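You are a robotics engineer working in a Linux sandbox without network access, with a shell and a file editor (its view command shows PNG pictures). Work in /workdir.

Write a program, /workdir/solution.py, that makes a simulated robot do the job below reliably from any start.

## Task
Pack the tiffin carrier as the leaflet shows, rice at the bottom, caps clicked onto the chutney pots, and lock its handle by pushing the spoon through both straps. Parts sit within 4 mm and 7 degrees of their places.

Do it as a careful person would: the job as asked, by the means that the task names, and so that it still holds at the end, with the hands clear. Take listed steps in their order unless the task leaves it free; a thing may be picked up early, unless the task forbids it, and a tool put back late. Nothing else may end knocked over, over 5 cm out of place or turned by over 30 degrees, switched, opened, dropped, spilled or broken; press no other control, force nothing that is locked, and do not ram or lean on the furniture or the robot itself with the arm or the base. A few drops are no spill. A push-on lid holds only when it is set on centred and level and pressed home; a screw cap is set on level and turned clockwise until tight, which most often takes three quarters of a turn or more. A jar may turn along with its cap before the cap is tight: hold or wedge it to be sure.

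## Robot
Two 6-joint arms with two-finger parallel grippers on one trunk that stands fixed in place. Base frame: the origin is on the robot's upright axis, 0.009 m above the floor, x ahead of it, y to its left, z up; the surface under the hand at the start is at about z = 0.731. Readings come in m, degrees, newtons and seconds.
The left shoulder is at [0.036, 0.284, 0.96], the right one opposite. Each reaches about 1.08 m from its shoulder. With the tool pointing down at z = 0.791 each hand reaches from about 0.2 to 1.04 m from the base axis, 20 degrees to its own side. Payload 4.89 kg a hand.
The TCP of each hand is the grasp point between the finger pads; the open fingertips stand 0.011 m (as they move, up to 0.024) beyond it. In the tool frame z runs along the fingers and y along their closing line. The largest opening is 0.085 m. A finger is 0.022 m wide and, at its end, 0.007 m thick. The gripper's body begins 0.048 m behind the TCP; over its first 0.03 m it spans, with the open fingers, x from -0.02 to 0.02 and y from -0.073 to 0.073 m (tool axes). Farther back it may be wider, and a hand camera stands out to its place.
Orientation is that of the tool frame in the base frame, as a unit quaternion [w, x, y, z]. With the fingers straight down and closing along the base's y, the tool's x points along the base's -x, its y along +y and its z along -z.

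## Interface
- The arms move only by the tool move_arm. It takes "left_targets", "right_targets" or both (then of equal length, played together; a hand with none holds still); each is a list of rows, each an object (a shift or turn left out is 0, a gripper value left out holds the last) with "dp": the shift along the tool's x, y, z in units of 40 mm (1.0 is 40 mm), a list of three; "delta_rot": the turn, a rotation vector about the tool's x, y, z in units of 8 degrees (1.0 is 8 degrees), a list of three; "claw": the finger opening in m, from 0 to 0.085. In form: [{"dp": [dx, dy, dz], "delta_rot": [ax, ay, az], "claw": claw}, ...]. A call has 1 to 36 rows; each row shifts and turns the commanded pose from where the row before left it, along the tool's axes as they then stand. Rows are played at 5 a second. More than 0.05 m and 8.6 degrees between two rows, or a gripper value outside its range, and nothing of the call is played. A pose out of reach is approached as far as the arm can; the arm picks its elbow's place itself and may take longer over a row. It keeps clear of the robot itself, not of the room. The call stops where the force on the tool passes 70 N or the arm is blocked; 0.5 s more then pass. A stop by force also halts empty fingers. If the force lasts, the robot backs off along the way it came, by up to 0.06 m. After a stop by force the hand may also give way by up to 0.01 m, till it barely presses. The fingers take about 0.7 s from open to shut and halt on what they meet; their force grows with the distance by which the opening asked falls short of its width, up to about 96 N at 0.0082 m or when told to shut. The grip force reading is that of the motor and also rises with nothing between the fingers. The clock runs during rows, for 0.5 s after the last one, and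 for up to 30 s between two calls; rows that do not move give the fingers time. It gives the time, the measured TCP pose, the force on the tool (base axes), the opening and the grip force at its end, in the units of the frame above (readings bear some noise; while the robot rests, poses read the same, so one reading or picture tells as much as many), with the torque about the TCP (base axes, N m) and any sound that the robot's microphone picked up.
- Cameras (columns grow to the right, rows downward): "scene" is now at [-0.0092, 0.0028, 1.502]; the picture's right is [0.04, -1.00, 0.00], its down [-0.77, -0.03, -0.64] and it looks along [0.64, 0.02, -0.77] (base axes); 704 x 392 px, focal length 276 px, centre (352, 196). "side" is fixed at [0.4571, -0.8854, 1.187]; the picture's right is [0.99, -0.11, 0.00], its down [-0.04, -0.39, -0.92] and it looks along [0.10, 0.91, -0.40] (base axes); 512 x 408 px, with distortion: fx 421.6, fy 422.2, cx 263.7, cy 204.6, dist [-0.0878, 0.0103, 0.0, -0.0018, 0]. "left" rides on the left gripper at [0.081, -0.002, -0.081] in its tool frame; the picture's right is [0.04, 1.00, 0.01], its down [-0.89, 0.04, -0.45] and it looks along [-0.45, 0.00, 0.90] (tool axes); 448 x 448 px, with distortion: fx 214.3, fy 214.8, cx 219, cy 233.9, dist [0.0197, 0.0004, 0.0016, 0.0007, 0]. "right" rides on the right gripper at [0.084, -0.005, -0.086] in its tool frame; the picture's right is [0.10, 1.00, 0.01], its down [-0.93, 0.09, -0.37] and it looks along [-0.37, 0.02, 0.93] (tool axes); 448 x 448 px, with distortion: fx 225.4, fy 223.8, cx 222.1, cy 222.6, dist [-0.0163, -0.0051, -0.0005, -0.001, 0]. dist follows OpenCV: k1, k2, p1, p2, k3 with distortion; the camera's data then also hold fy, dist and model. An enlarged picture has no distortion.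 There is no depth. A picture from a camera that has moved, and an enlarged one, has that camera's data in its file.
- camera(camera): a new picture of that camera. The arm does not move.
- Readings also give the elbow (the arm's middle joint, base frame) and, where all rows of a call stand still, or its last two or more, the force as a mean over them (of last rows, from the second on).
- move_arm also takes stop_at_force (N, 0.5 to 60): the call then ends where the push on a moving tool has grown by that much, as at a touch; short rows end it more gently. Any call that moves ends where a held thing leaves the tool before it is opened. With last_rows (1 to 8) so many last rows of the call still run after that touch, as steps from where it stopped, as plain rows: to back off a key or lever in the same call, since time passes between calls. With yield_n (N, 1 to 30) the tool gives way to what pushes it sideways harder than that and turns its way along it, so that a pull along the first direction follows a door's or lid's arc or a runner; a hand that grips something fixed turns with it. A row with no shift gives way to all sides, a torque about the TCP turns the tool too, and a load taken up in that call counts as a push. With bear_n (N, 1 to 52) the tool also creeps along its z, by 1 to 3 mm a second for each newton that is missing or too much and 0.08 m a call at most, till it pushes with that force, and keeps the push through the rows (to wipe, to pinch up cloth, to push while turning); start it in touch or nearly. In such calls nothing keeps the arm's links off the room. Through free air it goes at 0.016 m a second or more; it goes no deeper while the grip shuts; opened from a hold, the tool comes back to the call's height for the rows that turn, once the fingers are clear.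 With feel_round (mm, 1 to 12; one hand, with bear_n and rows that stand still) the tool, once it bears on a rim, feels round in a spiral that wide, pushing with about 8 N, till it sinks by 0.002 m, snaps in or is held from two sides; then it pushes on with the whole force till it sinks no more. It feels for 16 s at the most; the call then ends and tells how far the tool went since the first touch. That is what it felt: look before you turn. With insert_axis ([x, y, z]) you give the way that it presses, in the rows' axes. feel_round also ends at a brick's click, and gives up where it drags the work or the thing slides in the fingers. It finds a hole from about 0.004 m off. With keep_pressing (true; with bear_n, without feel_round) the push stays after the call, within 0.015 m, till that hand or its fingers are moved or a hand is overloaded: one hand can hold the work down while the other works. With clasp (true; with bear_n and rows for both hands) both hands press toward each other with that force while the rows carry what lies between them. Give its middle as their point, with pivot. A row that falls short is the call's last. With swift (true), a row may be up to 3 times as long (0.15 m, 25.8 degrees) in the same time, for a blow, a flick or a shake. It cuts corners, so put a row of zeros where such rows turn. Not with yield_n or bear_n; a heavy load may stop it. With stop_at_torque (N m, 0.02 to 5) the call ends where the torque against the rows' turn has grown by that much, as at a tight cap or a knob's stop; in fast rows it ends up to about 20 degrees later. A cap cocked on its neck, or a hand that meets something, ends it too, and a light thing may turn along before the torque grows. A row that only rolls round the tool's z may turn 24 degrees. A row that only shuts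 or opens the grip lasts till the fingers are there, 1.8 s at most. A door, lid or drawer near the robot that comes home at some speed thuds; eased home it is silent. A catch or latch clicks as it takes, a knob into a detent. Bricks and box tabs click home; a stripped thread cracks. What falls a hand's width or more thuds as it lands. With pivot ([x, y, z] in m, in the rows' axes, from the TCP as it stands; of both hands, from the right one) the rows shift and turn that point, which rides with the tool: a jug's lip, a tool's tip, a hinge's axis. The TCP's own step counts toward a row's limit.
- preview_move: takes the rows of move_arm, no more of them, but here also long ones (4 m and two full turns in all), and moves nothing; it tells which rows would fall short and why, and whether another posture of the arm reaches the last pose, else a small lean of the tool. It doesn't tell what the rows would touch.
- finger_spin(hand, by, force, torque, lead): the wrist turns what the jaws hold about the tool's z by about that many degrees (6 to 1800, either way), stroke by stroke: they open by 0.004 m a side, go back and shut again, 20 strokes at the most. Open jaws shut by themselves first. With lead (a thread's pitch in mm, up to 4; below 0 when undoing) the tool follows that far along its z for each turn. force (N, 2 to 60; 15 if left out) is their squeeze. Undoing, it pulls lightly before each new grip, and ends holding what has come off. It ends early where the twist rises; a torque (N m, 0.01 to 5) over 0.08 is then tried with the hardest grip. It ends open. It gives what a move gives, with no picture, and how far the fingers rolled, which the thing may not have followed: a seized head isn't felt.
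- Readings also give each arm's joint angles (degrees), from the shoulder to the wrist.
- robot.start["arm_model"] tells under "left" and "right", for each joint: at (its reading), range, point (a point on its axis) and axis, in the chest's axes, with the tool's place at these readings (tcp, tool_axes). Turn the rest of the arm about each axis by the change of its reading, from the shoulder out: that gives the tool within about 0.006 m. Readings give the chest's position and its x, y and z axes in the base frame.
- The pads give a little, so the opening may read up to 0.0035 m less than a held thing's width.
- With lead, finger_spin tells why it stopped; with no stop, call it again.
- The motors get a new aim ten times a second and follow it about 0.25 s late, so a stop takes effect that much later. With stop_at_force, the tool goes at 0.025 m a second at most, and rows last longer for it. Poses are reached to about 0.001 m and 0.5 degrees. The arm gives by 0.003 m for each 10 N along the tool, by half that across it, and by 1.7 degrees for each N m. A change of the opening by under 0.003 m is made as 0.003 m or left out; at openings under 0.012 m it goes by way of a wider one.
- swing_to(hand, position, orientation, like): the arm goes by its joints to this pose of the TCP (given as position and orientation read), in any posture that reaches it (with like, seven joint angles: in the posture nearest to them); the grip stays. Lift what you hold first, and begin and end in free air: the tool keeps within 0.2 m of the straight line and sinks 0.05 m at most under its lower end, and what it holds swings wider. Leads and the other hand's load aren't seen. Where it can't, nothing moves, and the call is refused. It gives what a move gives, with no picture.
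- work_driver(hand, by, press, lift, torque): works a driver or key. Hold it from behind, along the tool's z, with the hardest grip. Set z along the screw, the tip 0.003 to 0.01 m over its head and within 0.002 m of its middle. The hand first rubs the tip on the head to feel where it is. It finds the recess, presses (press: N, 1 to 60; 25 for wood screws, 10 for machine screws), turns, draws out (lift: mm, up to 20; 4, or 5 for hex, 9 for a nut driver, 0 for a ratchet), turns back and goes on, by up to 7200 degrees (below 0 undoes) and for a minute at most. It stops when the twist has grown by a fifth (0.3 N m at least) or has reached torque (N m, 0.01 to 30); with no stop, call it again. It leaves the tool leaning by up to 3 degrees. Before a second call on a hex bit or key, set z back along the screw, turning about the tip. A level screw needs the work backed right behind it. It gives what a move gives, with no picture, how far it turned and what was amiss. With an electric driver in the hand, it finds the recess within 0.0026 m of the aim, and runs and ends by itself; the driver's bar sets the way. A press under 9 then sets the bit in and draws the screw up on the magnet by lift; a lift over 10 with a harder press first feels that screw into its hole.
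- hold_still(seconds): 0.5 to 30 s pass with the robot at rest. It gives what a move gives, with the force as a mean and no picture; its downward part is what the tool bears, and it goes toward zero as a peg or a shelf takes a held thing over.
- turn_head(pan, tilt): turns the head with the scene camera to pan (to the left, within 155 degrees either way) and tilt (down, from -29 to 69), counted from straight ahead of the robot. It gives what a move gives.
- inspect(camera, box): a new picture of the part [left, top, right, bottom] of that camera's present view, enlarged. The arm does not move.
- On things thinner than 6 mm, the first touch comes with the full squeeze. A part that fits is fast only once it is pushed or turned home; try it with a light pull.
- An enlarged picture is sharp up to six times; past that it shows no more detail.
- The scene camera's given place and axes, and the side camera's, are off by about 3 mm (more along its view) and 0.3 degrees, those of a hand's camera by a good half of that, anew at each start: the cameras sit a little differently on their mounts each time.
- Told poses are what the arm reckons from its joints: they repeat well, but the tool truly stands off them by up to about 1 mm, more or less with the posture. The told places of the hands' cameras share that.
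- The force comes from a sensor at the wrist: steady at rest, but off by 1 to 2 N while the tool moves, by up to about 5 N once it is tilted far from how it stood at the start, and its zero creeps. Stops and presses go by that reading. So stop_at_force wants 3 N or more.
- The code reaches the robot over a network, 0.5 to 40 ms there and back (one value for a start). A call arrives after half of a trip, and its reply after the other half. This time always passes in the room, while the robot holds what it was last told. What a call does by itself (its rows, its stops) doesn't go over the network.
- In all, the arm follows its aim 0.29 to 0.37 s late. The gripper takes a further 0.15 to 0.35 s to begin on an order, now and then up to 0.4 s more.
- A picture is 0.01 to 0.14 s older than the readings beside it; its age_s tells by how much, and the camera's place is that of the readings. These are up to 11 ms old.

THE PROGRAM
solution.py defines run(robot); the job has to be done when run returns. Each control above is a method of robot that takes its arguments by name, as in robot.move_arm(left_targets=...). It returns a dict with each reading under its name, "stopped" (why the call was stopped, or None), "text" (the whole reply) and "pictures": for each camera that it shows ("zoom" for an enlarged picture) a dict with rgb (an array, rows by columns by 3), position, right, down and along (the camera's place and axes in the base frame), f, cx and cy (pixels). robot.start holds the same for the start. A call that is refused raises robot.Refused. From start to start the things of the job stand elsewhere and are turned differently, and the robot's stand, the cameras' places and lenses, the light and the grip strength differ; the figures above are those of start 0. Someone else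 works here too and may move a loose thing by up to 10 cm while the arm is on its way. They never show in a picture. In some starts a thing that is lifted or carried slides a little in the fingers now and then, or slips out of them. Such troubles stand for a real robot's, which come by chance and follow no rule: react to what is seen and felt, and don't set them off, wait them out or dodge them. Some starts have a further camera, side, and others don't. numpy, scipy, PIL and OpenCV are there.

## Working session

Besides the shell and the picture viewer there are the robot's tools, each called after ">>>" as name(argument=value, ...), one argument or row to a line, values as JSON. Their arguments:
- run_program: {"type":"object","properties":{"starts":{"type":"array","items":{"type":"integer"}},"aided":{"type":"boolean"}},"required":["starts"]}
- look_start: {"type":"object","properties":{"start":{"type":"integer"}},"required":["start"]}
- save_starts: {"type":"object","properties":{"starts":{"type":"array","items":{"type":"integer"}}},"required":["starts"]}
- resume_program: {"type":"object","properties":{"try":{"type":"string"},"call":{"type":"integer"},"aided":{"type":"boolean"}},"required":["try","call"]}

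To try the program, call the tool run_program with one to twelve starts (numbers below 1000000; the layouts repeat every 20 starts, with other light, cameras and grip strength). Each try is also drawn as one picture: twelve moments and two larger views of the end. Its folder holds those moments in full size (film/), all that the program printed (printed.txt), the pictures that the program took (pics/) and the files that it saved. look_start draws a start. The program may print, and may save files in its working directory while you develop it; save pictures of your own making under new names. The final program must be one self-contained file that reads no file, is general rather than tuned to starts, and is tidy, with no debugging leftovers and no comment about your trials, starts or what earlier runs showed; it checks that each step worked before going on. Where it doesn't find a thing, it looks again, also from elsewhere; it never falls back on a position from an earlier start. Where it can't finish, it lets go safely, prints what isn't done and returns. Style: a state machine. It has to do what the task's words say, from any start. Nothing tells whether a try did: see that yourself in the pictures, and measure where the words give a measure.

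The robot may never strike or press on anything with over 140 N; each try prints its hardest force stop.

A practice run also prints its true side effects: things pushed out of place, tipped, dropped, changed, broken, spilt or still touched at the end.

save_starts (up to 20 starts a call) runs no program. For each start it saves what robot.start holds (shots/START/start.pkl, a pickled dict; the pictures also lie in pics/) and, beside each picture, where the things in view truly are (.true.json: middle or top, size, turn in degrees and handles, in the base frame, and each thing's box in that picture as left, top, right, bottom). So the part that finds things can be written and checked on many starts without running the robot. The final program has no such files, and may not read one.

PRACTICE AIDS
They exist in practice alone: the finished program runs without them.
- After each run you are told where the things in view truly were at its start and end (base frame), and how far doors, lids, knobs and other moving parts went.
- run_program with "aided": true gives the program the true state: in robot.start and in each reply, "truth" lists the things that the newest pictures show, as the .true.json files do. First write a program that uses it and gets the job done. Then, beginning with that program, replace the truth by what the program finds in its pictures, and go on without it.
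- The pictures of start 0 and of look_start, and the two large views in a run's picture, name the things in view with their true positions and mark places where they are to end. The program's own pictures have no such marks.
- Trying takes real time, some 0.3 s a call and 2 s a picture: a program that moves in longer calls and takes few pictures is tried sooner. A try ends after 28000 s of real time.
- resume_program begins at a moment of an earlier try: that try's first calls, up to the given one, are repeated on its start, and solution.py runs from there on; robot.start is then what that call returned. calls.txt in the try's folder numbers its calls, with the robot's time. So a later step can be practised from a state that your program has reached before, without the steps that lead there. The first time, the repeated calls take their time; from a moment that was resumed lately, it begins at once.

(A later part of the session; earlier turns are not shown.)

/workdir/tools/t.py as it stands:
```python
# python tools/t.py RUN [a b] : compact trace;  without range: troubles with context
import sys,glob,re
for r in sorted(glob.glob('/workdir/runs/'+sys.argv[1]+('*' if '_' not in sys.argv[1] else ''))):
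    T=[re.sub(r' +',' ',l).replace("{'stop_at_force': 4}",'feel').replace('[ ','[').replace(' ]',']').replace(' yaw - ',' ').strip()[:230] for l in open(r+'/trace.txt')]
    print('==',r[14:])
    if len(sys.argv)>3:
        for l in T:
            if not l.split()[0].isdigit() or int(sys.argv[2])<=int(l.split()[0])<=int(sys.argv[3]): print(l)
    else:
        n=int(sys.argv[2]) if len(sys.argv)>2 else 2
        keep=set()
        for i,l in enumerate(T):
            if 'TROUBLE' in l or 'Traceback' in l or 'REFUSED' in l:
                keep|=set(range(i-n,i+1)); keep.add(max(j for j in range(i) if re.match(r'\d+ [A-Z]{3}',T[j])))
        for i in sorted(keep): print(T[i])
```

```bash
cd /workdir && cat src/e_sight.py src/c_view.py src/a_geometry.py; cat dev/log.py; cat tools/resume.sh tools/build.sh
```

```text
# --------------------------------------------------------------------------------------- finding and measuring

@dataclass
class Fit:
    """A part's pose and size, and the share of its visible outline that lies on edges in the pictures."""
    pose: Pose
    scale: float
    quality: float
    correction: Pose


# How far from the outline edges are sought, in each round of a fit.
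CLOSE_REACHES, REACHES, WIDE_REACHES = (1.2, 1, 0.6), (3, 2, 1, 0.6), (4, 3, 2, 1, 1, 0.6)


def best_of(fits):
    return max(fits, key=attrgetter("quality"), default=None)


def nearest_edges(view, outline, tint, reach):
    """For each outline point: the direction across the edge, the way to the best edge, and that edge's strength."""
    across = unit(np.cross(outline.tangents, view.pose.p - outline.points))
    step = view.pixel_size(outline.points.mean(axis=0))
    count = max(2, int(reach / step) + 1)
    offsets = np.arange(-count - 2, count + 3)
    line = outline.points[:, None] + across[:, None] * (offsets * step)[:, None]
    profile = sum(view.sample(view.tones, line + outline.tangents[:, None] * step * k) for k in (-1.5, 0, 1.5)) / 3
    fall = (profile[:, :-2] - profile[:, 2:]) / 2
    sense = outline.sense[:, None]
    strength = np.where(sense, sense * (fall @ tint), np.sqrt((fall ** 2).mean(axis=2)))
    before, here, after = strength[:, :-2], strength[:, 1:-1], strength[:, 2:]
    merit = np.where((here >= before) & (here > after), here, 0) * np.exp(-0.5 * (offsets[2:-2] / count) ** 2)
    best = np.arange(len(merit)), merit.argmax(axis=1)
    fraction = 0.5 * (after - before)[best] / np.maximum((2 * here - before - after)[best], 1e-6)
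    return across, (offsets[2:-2][best[1]] + np.clip(fraction, -0.5, 0.5)) * step, here[best] * (merit[best] > 0)


def fit(kind, views, guess, scale, slack, reaches=REACHES, pivot=None):
    """Lays a part's outline onto the edges in the views.

    The slack says how far each unknown may be off: shift and turn in the pivot's axes, then, where given, the
    scale, and shift and turn of the camera on its mount.
    """
    pivot, views = pivot or guess, [copy(view) for view in views]
    slack = np.r_[slack, np.zeros(13 - len(slack))]
    found, gone = Fit(guess, scale, 0.0, Pose()), np.zeros(13)
    for reach in reaches:
        middle = (found.pose @ guess.inverse() @ pivot).p
        slopes, errors, strengths = [], [], []
        for view in views:
            whole = kind.seen(found.pose, found.scale, view.pose.p)
            outline = whole[view.shows(whole.points)]
            if len(outline.points) < 8:
                continue
            across, error, strength = nearest_edges(view, outline, kind.tint, reach)
            levers, rays = outline.points - middle, outline.points - view.pose.p
            slopes.append(np.c_[across @ pivot.axes, np.radians(np.cross(levers, across)) @ pivot.axes,
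                                np.sum((outline.points - found.pose.p) * across, axis=1),
                                -across @ view.pose.axes, -np.radians(np.cross(rays, across)) @ view.pose.axes])
            errors.append(error)
            strengths.append(strength)
        if not slopes:
            return Fit(guess, scale, 0.0, Pose())
        slopes, errors = np.vstack(slopes) * slack, np.concatenate(errors)
        trust = np.clip(np.concatenate(strengths) / 4 - 0.25, 0, 1)
        change = np.zeros(13)
        for spread in np.geomspace(reach, max(reach / 4, 0.2), 8):
            weighted = slopes.T * 2 * trust / (1 + ((errors - slopes @ change) / spread) ** 2) ** 2
            change = np.linalg.solve(weighted @ slopes + np.eye(13), weighted @ errors - gone)
        gone += change
        borne = np.exp(-2 * (errors - slopes @ change) ** 2) * (trust > 0.1)
        quality = borne.sum() / max(len(borne), 0.4 * len(whole.points))
        change *= slack
        about = Pose(middle, pivot.axes)
        pose = about @ turn(*change[3:6]).moved(change[:3]) @ about.inverse() @ found.pose
        nudge = turn(*change[10:]).moved(change[7:10])
        for view in views:
            view.pose = view.pose @ nudge
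        found = Fit(pose, found.scale * (1 + change[6]), quality, found.correction @ nudge)
    return found


def refit(kind, views, guesses, scale, slack):
    """The best fit from several guesses. A fit has to be the better the further it lies from the first guess."""
    def merit(found):
        change = guesses[0].inverse() @ found.pose
        return found.quality - 0.02 * (np.linalg.norm(change.p) + abs(change.yaw))
    close = fit(kind, views, guesses[0], scale, slack, CLOSE_REACHES)
    return max([close] + [fit(kind, views, guess, scale, slack) for guess in guesses], key=merit)


def spot(kind, view, around, extent, scale, yaws=(0,), cell=1.5, most=1):
    """Slides a part's outline over the level plane round a pose; gives the best (score, pose) pairs."""
    margin = int(1.3 * kind.radius * scale / cell) + 3
    xs, ys = (cell * np.arange(-int(half / cell) - margin, int(half / cell) + margin + 1) for half in extent)
    middle = around.p + UP * kind.level * scale
    plane = (middle + lattice(xs, ys, 0)).reshape(len(xs), len(ys), 3)
    blur = 0.4 * cell / view.pixel_size(middle)
    plan = view.sample(cv2.GaussianBlur(view.tones @ np.float32(kind.tint), (0, 0), blur), plane)
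    rise = np.tensordot((1, 1j), np.gradient(cv2.GaussianBlur(plan, (0, 0), 0.7)), 1)
    rise *= view.shows(plane) / np.hypot(np.abs(rise), 4)
    scores = []
    for yaw in yaws:
        outline = kind.seen(around @ turn(z=yaw), scale, view.pose.p)
        outline = outline[outline.sense == outline.sense.max()]
        power = 1 if outline.sense[0] else 2    # squaring a direction drops its sign
        rays = outline.points - view.pose.p
        inward = unit(np.cross(outline.tangents, rays)[:, :2])
        cells = (view.pose.p + rays * (middle - view.pose.p)[2] / rays[:, 2:] - middle)[:, :2] / cell
        cells = np.rint(cells - outline.sense[0] * inward / 2).astype(int) + margin
        stencil = np.zeros((2 * margin + 1,) * 2, complex)
        np.add.at(stencil, tuple(np.clip(cells, 0, 2 * margin).T), (inward @ (1, 1j)) ** power / len(rays))
        scores.append(sum(cv2.matchTemplate(np.float32(half(rise ** power)), np.float32(half(stencil)), cv2.TM_CCORR)
                          for half in (np.real, np.imag)))
    best, turned = np.max(scores, axis=0), np.argmax(scores, axis=0)
    peaks = np.argwhere(best == cv2.dilate(best, np.ones((int(20 / cell) | 1,) * 2)))
    peaks = peaks[np.argsort(-best[tuple(peaks.T)])[:most]]
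    return [(float(best[i, j]), around.moved((xs[i + margin], ys[j + margin], 0)) @ turn(z=yaws[turned[i, j]]))
            for i, j in peaks]


def support(kind, views, scale, pose):
    """How well a part's outline at a pose is borne out by the views, from 0 to 1."""
    borne = [np.zeros(1)]
    for view in views:
        outline = kind.seen(pose, scale, view.pose.p)
        _, error, strength = nearest_edges(view, outline, kind.tint, 1.2)
        borne.append((np.clip(strength / 6, 0, 1) * np.exp(-error ** 2))[view.shows(outline.points)])
    return np.concatenate(borne).mean()


def likeliest(kind, view, scale, poses, most):
    """Those of many poses, all much alike, in which a part's outline lies best on the picture's edges."""
    outline = kind.seen(Pose(), scale, poses[0].inverse() @ view.pose.p)
    points = np.array([pose @ outline.points for pose in poses])
    along = unit(view.pixels(poses[0] @ (outline.points + outline.tangents)) - view.pixels(points[0]))
    rises = np.gradient(cv2.GaussianBlur(view.tones @ np.float32(kind.tint), (0, 0), 1))
    across = np.abs(view.sample(rises[0], points) * along[:, 0] - view.sample(rises[1], points) * along[:, 1])
    return [poses[index] for index in np.argsort(-np.mean(across / (across + 4), axis=1))[:most]]


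def triangulate(kind, views, guess, scale, extent, height_known=False):
    """Spots a part near a guess in each view and puts it where the lines of sight meet."""
    guess, lift = guess.levelled(), UP * kind.level * scale
    yaws = range(-6, 7) if len(kind.yaws) > 1 else (0,)
    weights = np.diag([1e-3, 1e-3, 1e3 if height_known else 1e-3])
    total = weights @ (guess.p + lift)
    for view in views:
        _, pose = spot(kind.plain, view, guess, (extent, extent), scale, yaws, 1.0)[0]
        ray = unit(pose.p + lift - view.pose.p)
        weights += np.eye(3) - np.outer(ray, ray)
        total += view.pose.p - ray * (ray @ view.pose.p)
    return Pose(np.linalg.solve(weights, total) - lift, pose.axes)


def fit_mount(views, tin, scale, scale_slack=0.0):
    """Fits how the camera sits on the hand to views from all round a tin."""
    slack = 8, 8, 8, 0, 0, 0, scale_slack, 2, 2, 2, 0.2, 0.2, 0.2
    return fit(ANY_TIN, views, tin, scale, slack, (6, 4, 3, 2, 1, 0.6, 0.6))


def measure_size(views, tin, scale):
    """A tin's pose and size, from the views of a camera whose place on the hand isn't known well yet."""
    return best_of(fit_mount(views, triangulate(ANY_TIN, views, tin, size, 30), size, 0.03)
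                   for size in scale * span(0.95, 1.05, 0.026))


def measure(kind, views, guess, scale, extent=25, twist=90, seated=False):
    """The pose of a part near a guess.

    It counts as level, and if it should be seated as at the height guessed, unless the views clearly say otherwise.
    """
    fits, spin = [], 3 * bool(kind.period)
    for height_known in (True, False) if seated else (False,):
        pose = triangulate(kind, views, guess, scale, extent, height_known)
        if kind in TINS:
            turned = (pose @ turn(z=yaw) for yaw in span(-twist, twist, 1.5))
            pose = max(turned, key=partial(support, kind, views, scale))
        guesses, rise = ([guess, pose], 0.2) if height_known else ([pose], 5)
        fits.append(refit(kind, views, guesses, scale, (5, 5, rise, 0, 0, spin)))
    lowest = guess.p[2] - 3 if seated else -np.inf
    if fits[-1].pose.p[2] < lowest:
        fits, pose = fits[:1], fits[0].pose
    best = fits[-1] if fits[-1].quality > fits[0].quality + 0.1 else fits[0]
    if kind in (FRAME, LADDU):
        return best
    middle = shift(z=kind.level * scale)
    if seated and kind.proper in TIERS:     # one side may ride on the rim below
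        riding = fit(kind, views, best.pose, scale, (2, 2, 3, 3, 3), (1.5, 1, 0.6, 0.6), best.pose @ middle)
        best = riding if riding.pose.tilt > 1 and riding.quality > best.quality + 0.025 else best
    starts = [pose @ middle @ turn(*lean) for lean in (circle(20, 0, 4) if kind.small else [(0, 0)])]
    slack = 5, 5, 5, 15 * (kind.proper is not SPOON), 15, spin     # the spoon is too narrow to show a roll
    tilted = best_of(fit(kind, views, start @ middle.inverse(), scale, slack, WIDE_REACHES, start) for start in starts)
    margin = 0.06 + 0.07 * kind.small + 0.07 * seated
    return tilted if tilted.quality > best_of(fits).quality + margin and tilted.pose.p[2] > lowest else best


def slid_poses(kind, view, tool, held, scale, hands):
    """Poses into which a part may have slid or turned between the pads."""
    guess, pads = tool @ held, tool @ PADS
    if kind in TINS:
        slid = [tool @ held.raised(z) @ turn(z=yaw) for z, yaw in product((0, 5), (0, 3, -3, 6, -6, 9, -9))]
        sagged = [pads @ turn(x=angle) @ pads.inverse() @ guess for angle in span(-18, 18, 4) if hands == 1]
        return slid[1:] + sagged
    if kind is HANDLE:      # its slots and ends are easily taken for one another, so it takes a fine search
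        turned = [pads @ turn(y=angle) @ pads.inverse() @ guess for angle in span(-15, 15, 1.2)]
        slides = lattice(span(-6, 6, 1.2), 0, span(-16, 6, 2)) @ guess.axes.T
        return likeliest(HELD_HANDLE, view, scale, [guess] + [pose.moved(by) for pose in turned for by in slides], 8)
    slides = [shift(x=5), shift(x=-5), shift(z=5), shift(z=-5)]
    slides += [turn(y=angle) for angle in (6, -6, 14, -14) if kind not in (IDLI, LADDU)]
    return [pads @ slide @ pads.inverse() @ guess for slide in slides]


def measure_held(kind, view, tool, held, scale, hands):
    """The pose of a part in the fingers. A fit has to be the better the further it lies from the last one."""
    guess, sought, doubt = tool @ held, kind.on_any_ground, 0.12
    axes, slack = guess.axes, (1, 1, 0.1 if kind.proper is SPOON else 1, 1.5, 1.5, 2 * bool(kind.period))
    if kind is HANDLE:
        sought, doubt = HELD_HANDLE, 0.02
    elif kind in TINS:      # a tin slides along its wall, and sags only if one hand holds it
        sought, doubt = kind.light_or_dark, 0.03
        axes, slack = tool.axes, (1, 0.1 * hands ** 2, 2, 1.5 if hands == 1 else 0.2, 1.5, 2)
    elif kind.small:        # one view tells little about its distance
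        axes, slack = view.pose.axes, (1.5, 1.5, 0.25, 1.5 * (kind in (POT, CAP)))
    fits, merits, starts = [], [], [guess] + slid_poses(kind, view, tool, held, scale, hands)
    for start, reaches in [(guess, CLOSE_REACHES)] + [(start, WIDE_REACHES) for start in starts]:
        found = fit(sought, [view], start, scale, slack, reaches, Pose(tool @ PADS.p, axes))
        fits.append(found)
        merits.append(found.quality - doubt * (np.linalg.norm(found.pose.p - start.p) / 4 + (start is not guess)))
    return fits[np.argmax(merits)]


def sight_spoon(view, handle, spoon, scale):
    """The spoon's height and pitch. The view is laid onto the handle first, so that its errors cancel."""
    found = best_of(fit(SEATED_HANDLE, [view], pose, scale, (3, 3, 0, 0, 0, 1))
                    for _, pose in spot(SEATED_HANDLE, view, handle, (22, 22), scale, cell=1.0, most=4))
    if found.quality < 0.45:
        return Fit(spoon, scale, 0.0, Pose())
    view.pose = handle @ found.pose.inverse() @ view.pose
    bowl, kind = shift(x=BOWL_AT * scale), SPOON.on_any_ground
    guesses = [spoon @ bowl @ turn(y=pitch).raised(z) @ bowl.inverse()
               for z, pitch in product(span(-6, 6, 1.6), span(-8, 8, 0.7))]
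    guesses.sort(key=partial(support, kind, [view], scale), reverse=True)
    return refit(kind, [view], [spoon] + guesses[:6], scale, (0, 0, 3, 0, 2))


@dataclass
class Look:
    """A part's face in a picture: its colour, how much brighter it is than its surroundings, and how broken up."""
    warmth: float
    green: float
    contrast: float
    roughness: float


def look_of(kind, view, pose, scale):
    rings = np.array([circle(kind.radius * share, kind.level, 48) for share in (0.2, 0.4, 0.5, 0.6, 1.25)])
    tones = view.sample(view.tones, pose @ (scale * rings))
    light = tones[:4].mean(axis=2)
    red, green, blue = np.moveaxis(tones[:4], 2, 0) / light
    return Look(np.median(red - blue), np.percentile(green - np.maximum(red, blue), 75),
                light.mean() / np.median(tones[4]), 10 * np.abs(np.diff(light[2:], 2)).mean() / light.mean())


# How many parts there are of each kind, the least score of their outline, and their look. The larger come first.
SIGNS = {
< truncated lines 269-319 >
...-------------------------------------------------- pictures

def camera_pose(picture):
    axes = np.array([picture["right"], picture["down"], picture["along"]]).T
    return Pose(1000 * np.array(picture["position"]), Rotation.from_matrix(axes).as_matrix())


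class View:
    """An undistorted picture, where it was taken from, and the hand that may hide some of it."""

    def __init__(self, picture, correction, tool=None, opening=None):
        self.rgb = picture["rgb"]
        self.tones = cv2.GaussianBlur(16 * np.sqrt(self.rgb.astype(np.float32) + 8), (0, 0), 0.8)
        self.pose = camera_pose(picture) @ correction
        self.focal = picture["f"]
        self.middle = np.array([picture["cx"], picture["cy"]]) - 0.5
        self.hidden = np.zeros(self.rgb.shape[:2], np.uint8)
        for box in gripper_boxes(opening)[:17] if tool else ():
            corners = self.pixels(tool @ lattice(*(box + (-1, 1))))
            cv2.fillConvexPoly(self.hidden, cv2.convexHull(np.clip(corners, -3e4, 3e4).astype(np.int32)), 1)

    def pixels(self, points):
        local = self.pose.inverse() @ points
        return self.focal * local[..., :2] / np.maximum(local[..., 2:], 1) + self.middle

    def sample(self, image, points):
        """The image's values at a two-dimensional array of points."""
        where = self.pixels(points).astype(np.float32)
        return cv2.remap(image, where, None, cv2.INTER_LINEAR, borderMode=cv2.BORDER_REPLICATE)

    def pixel_size(self, point):
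        return max((self.pose.inverse() @ point)[2], 30) / self.focal

    def shows(self, points):
        """Which points lie in the picture and not behind the fingers."""
        where = self.pixels(points)
        inside = np.all((where > 3) & (where < np.array(self.rgb.shape[1::-1]) - 4), axis=-1)
        where = (where * inside[..., None]).astype(int)
        return inside & (self.hidden[where[..., 1], where[..., 0]] == 0)


class Camera:
    """Takes enlarged pictures of a place. It rides on a hand or stands still."""

    def __init__(self, robot, name, carrier=Pose()):
        self.robot, self.name = robot, name
        self.lens = robot.camera(camera=name)["pictures"][name]
        self.mount = carrier.inverse() @ camera_pose(self.lens)
        self.correction = Pose()

    def view(self, point, radius, tool=None, opening=None):
        x, y, depth = ((tool or Pose()) @ self.mount @ self.correction).inverse() @ point
        size = np.array(self.lens["rgb"].shape[1::-1])
        half = size * np.clip(self.lens["f"] * radius / depth / size.min(), 1 / 12, 1 / 2)
        middle = self.lens["f"] * np.array([x, y]) / depth + (self.lens["cx"], self.lens["cy"])
        middle = np.clip(middle, half, size - half)
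        box = [int(round(edge)) for edge in np.r_[middle - half, middle + half]]
        return View(self.robot.inspect(camera=self.name, box=box)["pictures"]["zoom"], self.correction, tool, opening)
"""Packs the tiffin carrier as its leaflet shows and locks the handle with the spoon.

Lengths are in millimetres and angles in degrees, in the robot's base frame. A part's own frame has its origin in
the middle of its foot, z up, and x along its straps, lugs or length. Sizes are nominal: the cameras measure the
one factor by which the set at hand differs from them.
"""
from copy import copy
from dataclasses import dataclass, field, replace
from enum import Enum, auto
from functools import lru_cache, partial
from itertools import cycle, product
from operator import attrgetter

import cv2
import numpy as np
from scipy.spatial.transform import Rotation


class Trouble(Exception):
    """A step did not go as it should."""


# ---------------------------------------------------------------------------------------------------- geometry

UP = np.array([0.0, 0.0, 1.0])


class Pose:
    """A rigid placement. It is applied to another pose, or to points, with @."""

    def __init__(self, p=(0, 0, 0), axes=np.eye(3)):
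        self.p = np.array(p, float)
        self.axes = np.array(axes, float)

    def __matmul__(self, other):
        if isinstance(other, Pose):
            return Pose(self.p + self.axes @ other.p, self.axes @ other.axes)
        return np.asarray(other) @ self.axes.T + self.p

    def inverse(self):
        return Pose(-self.p @ self.axes, self.axes.T)

    def moved(self, step):
        return Pose(self.p + step, self.axes)

    def raised(self, height):
        return self.moved(UP * height)

    def scaled(self, factor):
        return Pose(factor * self.p, self.axes)

    def levelled(self):
        return Pose(self.p, turn(z=self.yaw).axes)

    @property
    def yaw(self):
        """The turn about the upright that remains once the tilt is taken out."""
        a = self.axes
        return np.degrees(np.arctan2(a[1, 0] - a[0, 1], a[0, 0] + a[1, 1]))

    @property
    def tilt(self):
        return np.degrees(np.arccos(np.clip(self.axes[2, 2], -1, 1)))

    @property
    def rotation(self):
        return Rotation.from_matrix(self.axes).as_rotvec(degrees=True)


def shift(x=0.0, y=0.0, z=0.0):
    return Pose((x, y, z))


def turn(x=0.0, y=0.0, z=0.0):
    return Pose(axes=cv2.Rodrigues(np.radians([x, y, z]))[0])


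def down(yaw=0.0, pitch=0.0):
    """The tool pointing down, turned about the upright and then leant about its closing line."""
    return turn(z=yaw) @ turn(y=180 + pitch)


def unit(vectors):
    return vectors / (np.linalg.norm(vectors, axis=-1, keepdims=True) + 1e-12)


def wrap(angle, period=360):
    return (angle + period / 2) % period - period / 2


def apart(a, b):
    """The distance of two points as seen from above."""
    return np.linalg.norm((np.asarray(a) - b)[..., :2], axis=-1)


def span(low, high, spacing=6.0):
    return np.linspace(low, high, int((high - low) / spacing) + 2)


def circle(radius, z, count):
    angles = np.linspace(0, 2 * np.pi, count, endpoint=False)
    return np.c_[radius * np.cos(angles), radius * np.sin(angles), np.full(count, z)]


def lattice(xs, ys, zs):
    return np.stack(np.meshgrid(xs, ys, zs, indexing="ij"), -1).reshape(-1, 3).astype(float)


# ---- development wrapper (never part of the final file)
import pickle, time, traceback, sys
LOG, FITS, TRACE = [], [], []
np.set_printoptions(precision=1, suppress=True, linewidth=200)
TRUTH = {}
NAMES = {"rice tin": "rice", "quartered tin": "quartered", "green tin": "green", "pot": "chutney", "straps": "frame", "tin": " tin"}


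KINDS = {k.name: k for k in list(globals().values())[::-1] if isinstance(k, Kind)} | {n: k for n, k in list(globals().items()) if isinstance(k, Kind)}
def kname(k): return [n for n, o in KINDS.items() if o.lie is k.lie][0] if k.lie else k.name


def say(*a):
    TRACE.append("%4d " % (len(LOG) - 1) + " ".join(str(x) for x in a))


def slim(reply):
    out = dict(reply)
    out["pictures"] = {k: dict(p, rgb=cv2.imencode(".jpg", p["rgb"][..., ::-1], [1, 97, cv2.IMWRITE_JPEG_SAMPLING_FACTOR, cv2.IMWRITE_JPEG_SAMPLING_FACTOR_444])[1]) for k, p in reply.get("pictures", {}).items()}
    return out


class Tap:
    def __init__(self, robot):
        self._robot, self.start, self.Refused = robot, robot.start, robot.Refused
        LOG.append(("start", {}, slim(robot.start)))

    def __getattr__(self, name):
        def call(**kw):
            try:
                reply = getattr(self._robot, name)(**kw)
            except self.Refused as e:
                LOG.append((name, kw, {"refused": str(e)})); say("REFUSED", e)
                raise
            LOG.append((name, kw, slim(reply)))
            if reply.get("pictures"): TRUTH["now"] = reply.get("truth") or []
            if name == "move_arm":
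              for h in [h for h in ("left", "right") if h + "_targets" in kw]:
                rows = kw[h + "_targets"]
                extra = [l[:110] for l in reply["text"].split("\n") if "heard" in l or "reach" in l]
                if len([k for k in kw if "targets" in k]) == 2 or reply["stopped"] or extra or "dp" not in rows[0] or "stop_at_force" in kw and len(rows) < 36:
                    say("   ", h[0], {k: v for k, v in kw.items() if "targets" not in k} or "", "claw %.1f" % (1000 * rows[0]["claw"]) if "claw" in rows[0] else "", 1000 * np.array(reply[h + "_position"]), "F", reply[h + "_force"], "w %.1f g %.1f" % (1000 * reply[h + "_gripper_width"], reply[h + "_grip_force"]),
                        ("TOUCH" if "as much as was asked" in reply["stopped"] else reply["stopped"][:200]) if reply["stopped"] else "", extra or "")
            return reply
        return call


def versus(kind, pose, scale):
    ts = [t for t in TRUTH.get("now", []) if NAMES.get(kind.name, kind.name) in t["name"] and t["size"][0] < .26]
    if not ts: return ""
    t = min(ts, key=lambda t: np.linalg.norm(1000 * np.array(t["centre"]) - pose @ (0, 0, 500 * t["size"][2])))
    d = pose @ (0, 0, 500 * t["size"][2]) - 1000 * np.array(t["centre"])
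    return "| err %s yaw %s tilt* %s" % (d, "%.1f" % wrap(pose.yaw - t["yaw"], 180) if kind.period else "-", t["tilt"])


_vi = View.__init__
def _view_init(self, picture, correction, tool=None, opening=None):
    _vi(self, picture, correction, tool, opening)
    self.info = (len(LOG) - 1, (correction.p, correction.axes), tool and (tool.p, tool.axes), opening)
View.__init__ = _view_init


def _spy(f):
    def g(kind, views, guess, scale, *a, **k):
        r = f(kind, views, guess, scale, *a, **k)
        who = sys._getframe(1).f_code.co_name
        if hasattr(Packer, who):
            FITS.append(dict(who=who, kind=kname(kind), views=[v.info for v in views], guess=(guess.p, guess.axes), pose=(r.pose.p, r.pose.axes), scale=r.scale, quality=r.quality, truth=TRUTH.get("now")))
            say("  #%d" % (len(FITS) - 1), who, kname(kind), "q %.2f" % r.quality, r.pose.p, "d", r.pose.p - guess.p, "yaw %.1f tilt %.1f" % (r.pose.yaw, r.pose.tilt), "s %.4f" % r.scale if r.scale != scale else "", versus(kind, r.pose, scale))
        return r
    return g
fit, measure = _spy(fit), _spy(measure)
_mm = measure_size
def measure_size(views, tin, scale):
    def calibrate(): return _spy(lambda *a: _mm(views, tin, scale))(ANY_TIN, views, tin, scale)
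    return calibrate()
_rf = refit
def refit(kind, views, guesses, scale, slack):
    if sys._getframe(1).f_code.co_name != "remeasure": return _rf(kind, views, guesses, scale, slack)
    def remeasure(): return _spy(lambda *a: _rf(kind, views, guesses, scale, slack))(kind, views, guesses[0], scale)
    return remeasure()
_mh = measure_held
def measure_held(kind, view, tool, held, scale, hands):
    def measure_load(): return _spy(lambda *a: _mh(kind, view, tool, held, scale, hands))(kind, [view], tool @ held, scale)
    return measure_load()

_ss = sight_spoon
def sight_spoon(view, handle, spoon, scale):
    def measure_spoon(): return _spy(lambda *a: _ss(view, handle, spoon, scale))(SPOON, [view], spoon, scale)
    before = view.pose
    r = measure_spoon(); c = before.inverse() @ view.pose
    FITS[-1]["views"] = [(view.info[0], (c.p, c.axes), None, None)]; FITS[-1]["handle"] = (handle.p, handle.axes)
    e = handle.inverse() @ r.pose
    say("      rel tip", e @ (-99 * scale, 0, 0) / scale, "neck", e @ (58 * scale, 0, 0) / scale)
    return r


import io, base64, zlib
SNAPS = {}
def freeze(packer, name):
    class P(pickle.Pickler):
        def persistent_id(self, o):
            if isinstance(o, Kind): return ("kind", kname(o))
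            if isinstance(o, Tap): return ("robot", 0)
            if isinstance(o, type) and globals().get(o.__name__) is o: return ("class", o.__name__)
            if isinstance(o, np.ndarray) and o.ndim == 3 and o.dtype == np.uint8: return ("rgb", o.shape)
    b = io.BytesIO(); P(b, 1 + 1).dump((packer, name)); return zlib.compress(b.getvalue())
def thaw(blob, robot):
    class U(pickle.Unpickler):
        def persistent_load(self, i):
            return {"kind": lambda: KINDS[i[1]], "robot": lambda: robot, "class": lambda: globals()[i[1]], "rgb": lambda: np.zeros(i[1], np.uint8)}[i[0]]()
    return U(io.BytesIO(zlib.decompress(blob))).load()
RESUME = None


def _state(name):
    f = getattr(Packer, name)
    def g(self):
        t = time.process_time()
        if name in ("choose", "take", "hand_over", "aim", "place", "thread", "set_aside", "check", "press", "recover"): SNAPS[len(LOG) - 1] = freeze(self, name)
        if name != "choose": say(name.upper(), self.step and self.step.name, self.arm.name if name in ("take", "look") else "")
        try:
            return f(self)
        except Trouble as e:
            say("!! TROUBLE", e); raise
        finally:
            if name in ("plan", "aim") and self.visit:
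                g_ = self.visit.goal
                say("    cost %.2f" % self.visit.cost, g_.p, "yaw %.0f pitch %.1f roll %.1f" % ((g_ @ turn(y=180)).yaw, np.degrees(np.arcsin(g_.axes[2, 0])), np.degrees(np.arcsin(g_.axes[2, 1]))), "way", self.visit.way, "cpu %.1f" % (time.process_time() - t))
            if name in ("survey", "search") and self.bench: say("    parts", len(self.bench.loose()))
    setattr(Packer, name, g)
for _s in State: _state(_s.name.lower())

_run = run


def run(robot):
    t0 = time.time()
    try:
        if RESUME:
            packer, name = thaw(base64.b64decode(RESUME[min(RESUME, key=lambda t: abs(t - robot.start["time_s"]))]), Tap(robot))
            for a in packer.arms:
                if not hasattr(a, 'helpers'): a.helpers = {}; a.wrist = -UP * a.hand_length
                if not hasattr(a, 'margin'): a.margin = 0.
            packer.arms[1].other, packer.arms[0].other = packer.arms
            if not hasattr(packer.bench, 'rests'): packer.bench.rests = next((p.home for p in packer.bench.parts + [packer.part] if p.kind is SPOON), None)
            packer.run(State[name.upper()])
        else:
            _run(Tap(robot))
    except Exception:
        say(traceback.format_exc()); print(traceback.format_exc()[-600:])
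    finally:
        pickle.dump((LOG, FITS, SNAPS), open("log.pkl", "wb"))
        open("trace.txt", "w").write("\n".join(TRACE) + "\n")
        print("real %.0f s, cpu %.0f s, calls %d" % (time.time() - t0, time.process_time(), len(LOG)))
#!/bin/bash
# tools/resume.sh RUN:CALL ... [extra.py] : dev build that goes on from those snapshots (told apart by the robot's time)
cd /workdir; tools/build.sh dev; python - "$@" <<'PY'
import pickle,base64,sys
R={}; extra=''
for a in sys.argv[1:]:
    if ':' not in a: extra=open(a).read(); continue
    r,c=a.split(':'); S=pickle.load(open('runs/%s/log.pkl'%r,'rb'))[2]
    t=[float(l.split()[1]) for l in open('runs/%s/calls.txt'%r) if l.split()[0]==c][0]
    R[t]=base64.b64encode(S[int(c)]); print(a,t)
open('solution.py','a').write('\nRESUME=%r\n'%R+extra)
PY
#!/bin/bash
# tools/build.sh [dev]
cd /workdir; python tools/lint.py || exit 1; cat src/*.py > solution.py
[ "$1" = dev ] && cat dev/log.py >> solution.py
python -c "import ast;ast.parse(open('/workdir/solution.py').read())" && python -c "import solution" && wc -l solution.py
```

```bash
cd /workdir && python tools/t.py 052_start167 420 490 | cut -c1-200
```

```text
== 052_start167
422 r {'stop_at_force': 3} [713.5 -24. 906.] F [-0.2, -0.1, 1.7] w 0.0 g 12.2 TOUCH
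423 r {'bear_n': 20} [714.3 -23.4 904.4] F [-2.0, -1.5, 19.6] w 0.0 g 12.3 ['heard: snap']
430 #101 remeasure green tin q 0.82 [679.4 -24.7 841.8] d [-0.1 -0.1 -0.1] yaw 92.8 tilt 0.0 | err [-0.6 0.3 -0.2] yaw -0.2 tilt* 0
430 #102 remeasure straps q 0.76 [680.1 -25.6 748.2] d [-0.1 0. 0.] yaw 92.4 tilt 0.0
430 LOOK cap 2 right
434 #103 look cap q 0.91 [555.6 -378.7 747.] d [-0.2 -0. -0.6] yaw 0.0 tilt 0.0 | err [-0.4 0.3 -0.] tilt* 0
434 PLAN cap 2
434 cost 0.57 [555.6 -378.7 770.4] yaw -45 pitch -0.0 roll 0.0 way [0. 0. 45.] cpu 0.3
434 TAKE cap 2 right
437 #104 take cap q 0.98 [555.5 -378.5 747.5] d [-0.1 0.3 0.5] yaw 0.0 tilt 0.0 | err [-0.5 0.5 0.5] tilt* 0
438 r feel [554.8 -378.9 801.6] F [-0.3, -0.1, 1.1] w 62.6 g 0.0
439 r feel [554.9 -378.7 771.1] F [-0.2, 0.1, 1.0] w 62.6 g 0.1
440 r claw 53.4 [554.9 -378.7 771.1] F [-0.3, -0.1, 1.1] w 53.7 g 0.1
441 r claw 49.6 [554.9 -378.7 771.1] F [-0.1, -0.1, 1.4] w 52.0 g 4.9
442 r {'stop_at_force': 5} [554.9 -378.7 815.1] F [0.1, -0.5, 0.0] w 52.0 g 4.9
443 #105 measure_load cap q 0.99 [555.2 -378.7 791.5] d [0.2 0.2 0.] yaw 0.2 tilt 0.4 | err [0.2 0.3 0.5] tilt* 0
444 AIM cap 2
450 #106 measure_load cap q 0.83 [713.6 -66.3 961.4] d [-0.1 -0. -0.] yaw 47.9 tilt 0.5 | err [-0.3 0.6 0.4] tilt* 1
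450 #107 remeasure pot q 0.93 [645.4 -25.5 847.4] d [-0.1 0.2 0.8] yaw 92.8 tilt 0.0 | err [-0.6 0.5 0.9] tilt* 0
450 cost 0.57 [645.4 -25.8 894.7] yaw 3 pitch 0.6 roll -0.0 way [0. 0. 32.] cpu 0.2
450 PLACE cap 2
452 r feel [645.5 -25.7 928.] F [0.3, -0.1, 1.1] w 52.0 g 4.0
453 r feel [645.8 -26.2 926.1] F [-0.4, 0.2, 0.5] w 52.0 g 4.8
454 #108 measure_load cap q 0.95 [645.5 -26.2 902.4] d [-0.2 -0.1 -0.1] yaw 47.9 tilt 0.3 | err [-0.5 -0.1 0.4] tilt* 1
456 r feel [645.9 -26.1 887.2] F [-0.4, -0.4, 3.7] w 52.0 g 4.4
456 !! TROUBLE it finds nothing to rest on
456 RECOVER cap 2
457 #109 measure_load cap q 0.56 [647. -25.9 869.2] d [1.4 0.2 5.7] yaw 47.9 tilt 0.3 | err [2. 0.2 -0.8] tilt* 0
459 AIM cap 2
464 #110 measure_load cap q 0.77 [714.4 -66.9 965.7] d [1.1 -0.3 5.5] yaw 47.9 tilt 1.4 | err [1.2 0.2 -1.3] tilt* 0
464 #111 remeasure pot q 0.97 [644.5 -26.4 847.8] d [-0.9 -0.9 0.4] yaw 92.8 tilt 0.0 | err [-0.5 -0.4 1.3] tilt* 0
464 cost 0.59 [644.2 -26.2 889.7] yaw 3 pitch 2.2 roll -0.1 way [0. 0. 32.] cpu 0.2
464 PLACE cap 2
466 r feel [644.1 -26.3 921.] F [-0.1, 0.6, 1.1] w 52.0 g 4.9
467 r feel [644.2 -26.3 922.4] F [0.2, -0.1, 1.2] w 52.0 g 3.7
468 #112 measure_load cap q 0.86 [644.1 -26.3 904.1] d [-0.4 0.2 -0.1] yaw 47.8 tilt 0.8 | err [0.1 -0.3 -0.9] tilt* 1
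470 r feel [644.7 -26.1 883.1] F [-0.1, -0.3, 3.7] w 51.7 g 4.2
470 !! TROUBLE it finds nothing to rest on
470 RECOVER cap 2
471 #113 measure_load cap q 0.55 [644.8 -26.1 869.8] d [0.2 0.1 5.] yaw 47.8 tilt 0.6 | err [0.7 -0. -0.2] tilt* 0
473 AIM cap 2
478 #114 measure_load cap q 0.83 [712.8 -67.6 969.3] d [0.1 -0.1 5.] yaw 47.9 tilt 0.6 | err [0.7 0.4 -0.7] tilt* 1
478 #115 remeasure pot q 0.96 [643.1 -26.5 848.2] d [-1.4 -0.1 0.4] yaw 92.8 tilt 0.0 | err [-0.9 0.5 0.7] tilt* 2
478 cost 0.61 [643.5 -26.5 885.2] yaw 3 pitch 3.8 roll -0.1 way [0. 0. 32.] cpu 0.2
478 PLACE cap 2
480 r feel [643.6 -26.7 917.6] F [-0.3, -0.2, 1.0] w 51.7 g 4.0
481 r feel [643.6 -26.6 917.6] F [-0.3, -0.2, 0.8] w 51.7 g 4.1
482 #116 measure_load cap q 0.92 [643.2 -26.5 904.3] d [-0. 0.2 0.1] yaw 47.8 tilt 0.8 | err [0.1 0.5 -0.7] tilt* 1
484 r feel [643.1 -26.5 878.1] F [2.3, 0.0, 2.8] w 51.7 g 3.8
484 !! TROUBLE it finds nothing to rest on
484 RECOVER cap 2
485 #117 measure_load cap q 0.57 [643.6 -26.6 870.1] d [0.9 -0.1 5.2] yaw 47.8 tilt 0.6 | err [0.5 0.4 0.1] tilt* 1
487 SET_ASIDE cap 2
490 r feel [513.8 146.4 791.7] F [0.1, -0.3, 1.3] w 51.7 g 3.4
```

```bash
cd /workdir && python tools/t.py 052_start162 240 290 | cut -c1-200; cat tools/ed.py; cat tmp/only.py; cat tools/e.py
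```

```text
== 052_start162
241 CHECK idli 3
245 #50 remeasure quartered tin q 0.74 [631.3 -31.3 790.5] d [0. -0.1 -0.2] yaw 86.8 tilt 0.0 | err [-0.7 0.7 -1.5] yaw -0.2 tilt* 0
245 #51 remeasure straps q 0.90 [631.3 -30.4 744.7] d [0.1 -0. 0.] yaw 87.3 tilt 0.0
245 #52 check idli q 0.72 [606.2 -3. 795.] d [-0.8 1.1 -0.] yaw 131.8 tilt 0.0 | err [0.2 1. -0.5] tilt* 0
245 LOOK idli 4 left
249 #53 look idli q 0.87 [526.5 356.8 740.5] d [0.1 -0.4 -0.3] yaw 5.4 tilt 27.2 | err [-0.3 0.7 -0.2] tilt* 29
249 PLAN idli 4
249 cost 1.92 [523.4 364.7 765.6] yaw 53 pitch 0.4 roll -15.9 way [0. 0. 45.] cpu 0.8
249 TAKE idli 4 left
252 #54 take idli q 0.92 [526.5 357.1 740.3] d [-0. 0.2 -0.2] yaw 5.4 tilt 27.2 | err [-0.3 0.9 -0.4] tilt* 29
253 l feel [523.8 365.1 796.9] F [1.0, 0.4, 1.8] w 55.9 g 0.0
254 l feel [523.5 365. 765.6] F [0.9, 0.4, 1.9] w 55.9 g 0.1
255 l claw 47.6 [523.5 365. 765.6] F [0.9, 0.4, 1.8] w 48.0 g 0.0
256 l claw 44.4 [523.5 365. 765.6] F [1.0, 0.5, 1.8] w 44.9 g 1.1
257 l {'stop_at_force': 5} [523.4 364.8 810.9] F [0.7, 0.4, 0.8] w 44.9 g 1.2
258 #55 measure_load idli q 0.92 [526.3 357.4 785.6] d [-0.3 0.6 -0.1] yaw 5.5 tilt 27.3 | err [-0.5 0.2 -0.1] tilt* 28
259 AIM idli 4
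264 #56 measure_load idli q 0.97 [548.7 -39.1 953.2] d [0. 0.1 -0.1] yaw 176.9 tilt 0.3 | err [-0.3 -1.1 -0.3] tilt* 2
264 #57 remeasure quartered tin q 0.55 [631.9 -31.4 790.8] d [0.6 -0.1 0.3] yaw 86.6 tilt 0.0 | err [-0.1 0.6 -1.2] yaw -0.4 tilt* 0
264 #58 remeasure straps q 0.86 [631.6 -30.5 744.7] d [0.3 -0.1 0.] yaw 87.5 tilt 0.0
264 cost 1.09 [608.7 -51.3 831.4] yaw -138 pitch -22.2 roll 0.0 way [0. 0. 50.] cpu 0.5
264 PLACE idli 4
266 l feel [607.3 -51.1 879.6] F [-0.1, -0.6, 0.9] w 44.9 g 1.5
267 l feel [608.8 -52.1 881.8] F [-0.1, -0.7, 0.8] w 44.9 g 0.5
268 #59 measure_load idli q 0.92 [604.7 -56.4 855.7] d [-0. 0.1 -0.1] yaw 176.6 tilt 0.2 | err [-0.3 -0.3 0.2] tilt* 1
271 l feel [608.5 -51.2 831.7] F [0.1, -0.8, 0.8] w 44.9 g 1.3
272 l claw 47.5 [608.5 -51.2 831.7] F [0.0, -0.3, 0.9] w 47.5 g 0.1
274 CHECK idli 4
278 #60 remeasure quartered tin q 0.75 [631.7 -31.5 790.6] d [-0.2 -0.1 -0.2] yaw 86.8 tilt 0.0 | err [-0.3 0.5 -1.4] yaw -0.2 tilt* 0
278 #61 remeasure straps q 0.90 [631.7 -30.7 744.7] d [0.2 -0.2 0.] yaw 87.3 tilt 0.0
278 #62 check idli q 0.64 [600.4 -54.1 795.1] d [-4. 1.7 -0.] yaw -138.2 tilt 0.0 | err [-0.6 -0.1 -0.4] tilt* 0
278 !! TROUBLE it doesn't sit right
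278 RECOVER idli 4
278 LOOK idli 4 left
283 #63 remeasure quartered tin q 0.77 [631.1 -31.9 790.5] d [-0.7 -0.5 -0.1] yaw 86.7 tilt 0.0 | err [-0.9 0.1 -1.5] yaw -0.3 tilt* 0
283 #64 remeasure straps q 0.90 [631.1 -31. 744.7] d [-0.6 -0.2 0.] yaw 87.0 tilt 0.0
287 #65 look handle q 0.86 [516.8 -40.8 745.6] d [1. -0.7 0.9] yaw 105.0 tilt 0.0 | err [-0.2 -0.8 1.1] yaw 0.0 tilt* 0
287 #66 look laddu q 0.92 [573.4 -129. 744.8] d [1.6 -0.6 0.1] yaw 0.0 tilt 0.0 | err [0.4 -0. -0.2] tilt* 0
287 #67 look idli q 0.63 [601.5 -54. 795.] d [1.7 0.5 0.] yaw -138.3 tilt 0.0 | err [0.5 -0. -0.5] tilt* 0
287 LOOK green tin right
def sub(f,*pairs):
    import glob
    f=glob.glob('/workdir/src/'+f+'*')[0] if '/' not in f else f
    s=open(f).read()
    for a,b in zip(pairs[::2],pairs[1::2]):
        assert s.count(a)==1,(s.count(a),a)
        s=s.replace(a,b)
    open(f,'w').write(s)
def block(f,start,end,new):
    import glob
    f=glob.glob('/workdir/src/'+f+'*')[0] if '/' not in f else f
    s=open(f).read(); assert s.count(start)==1,(s.count(start),start)
    i=s.index(start); j=s.index(end,i+1) if end else len(s)
    open(f,'w').write(s[:i]+new+s[j:])

_ch = Packer.choose
_pr = Packer.run
def _run_some(self, state=State.SURVEY):
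    k = self.part.kind.proper
    last = [s for s in STEPS if s.kind is k and s.name not in self.packed and s.base in self.packed][:1]
    STEPS[:] = [s for s in STEPS if s.name in self.packed] + last
    self.troubles = 6
    return _pr(self, state)
Packer.run = _run_some
# python tools/e.py RUN.. : final true offsets of each part from its seat (aided runs)
import sys; sys.path.insert(0,'/workdir/tools')
from d import *
allv={}
for r in sorted(sum((glob.glob('/workdir/runs/'+a+'*') for a in sys.argv[1:]),[])):
    L=pickle.load(open(r+'/log.pkl','rb')); s=L[1][-1]['scale']; o={}
    for F in L[1]:
        if F['who']!='check': continue
        T=[(kind_of(t['name']),tpose(t)) for t in F['truth'] or [] if t['size'][0]<.26]
        one=lambda k:next((p for kk,p in T if kk is k),None)
        for k,b in ((QUARTERED_TIN,RICE_TIN),(GREEN_TIN,RICE_TIN),(LID,RICE_TIN),(IDLI,QUARTERED_TIN),(POT,GREEN_TIN),(LADDU,GREEN_TIN),(HANDLE,RICE_TIN),(SPOON,HANDLE)):
            B=one(b)
            if not B: continue
            seats=[(B@turn(z=y)@st.seat.scaled(s)).p for st in STEPS if st.kind is k for y in (0,180)]
            e=[min(apart(p.p,q) for q in seats) for kk,p in T if kk is k]
            e=[x for x in e if x<15]
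            if len(e)==len(seats)//2: o[k.name]=e
    print(r[14:],' '.join('%s %s'%(k[:4],'/'.join('%.1f'%x for x in v)) for k,v in o.items()))
    for k,v in o.items(): allv.setdefault(k,[]).extend(v)
for k,v in allv.items(): print(k,len(v),np.percentile(v,[50,90,97,100]).round(1))
```

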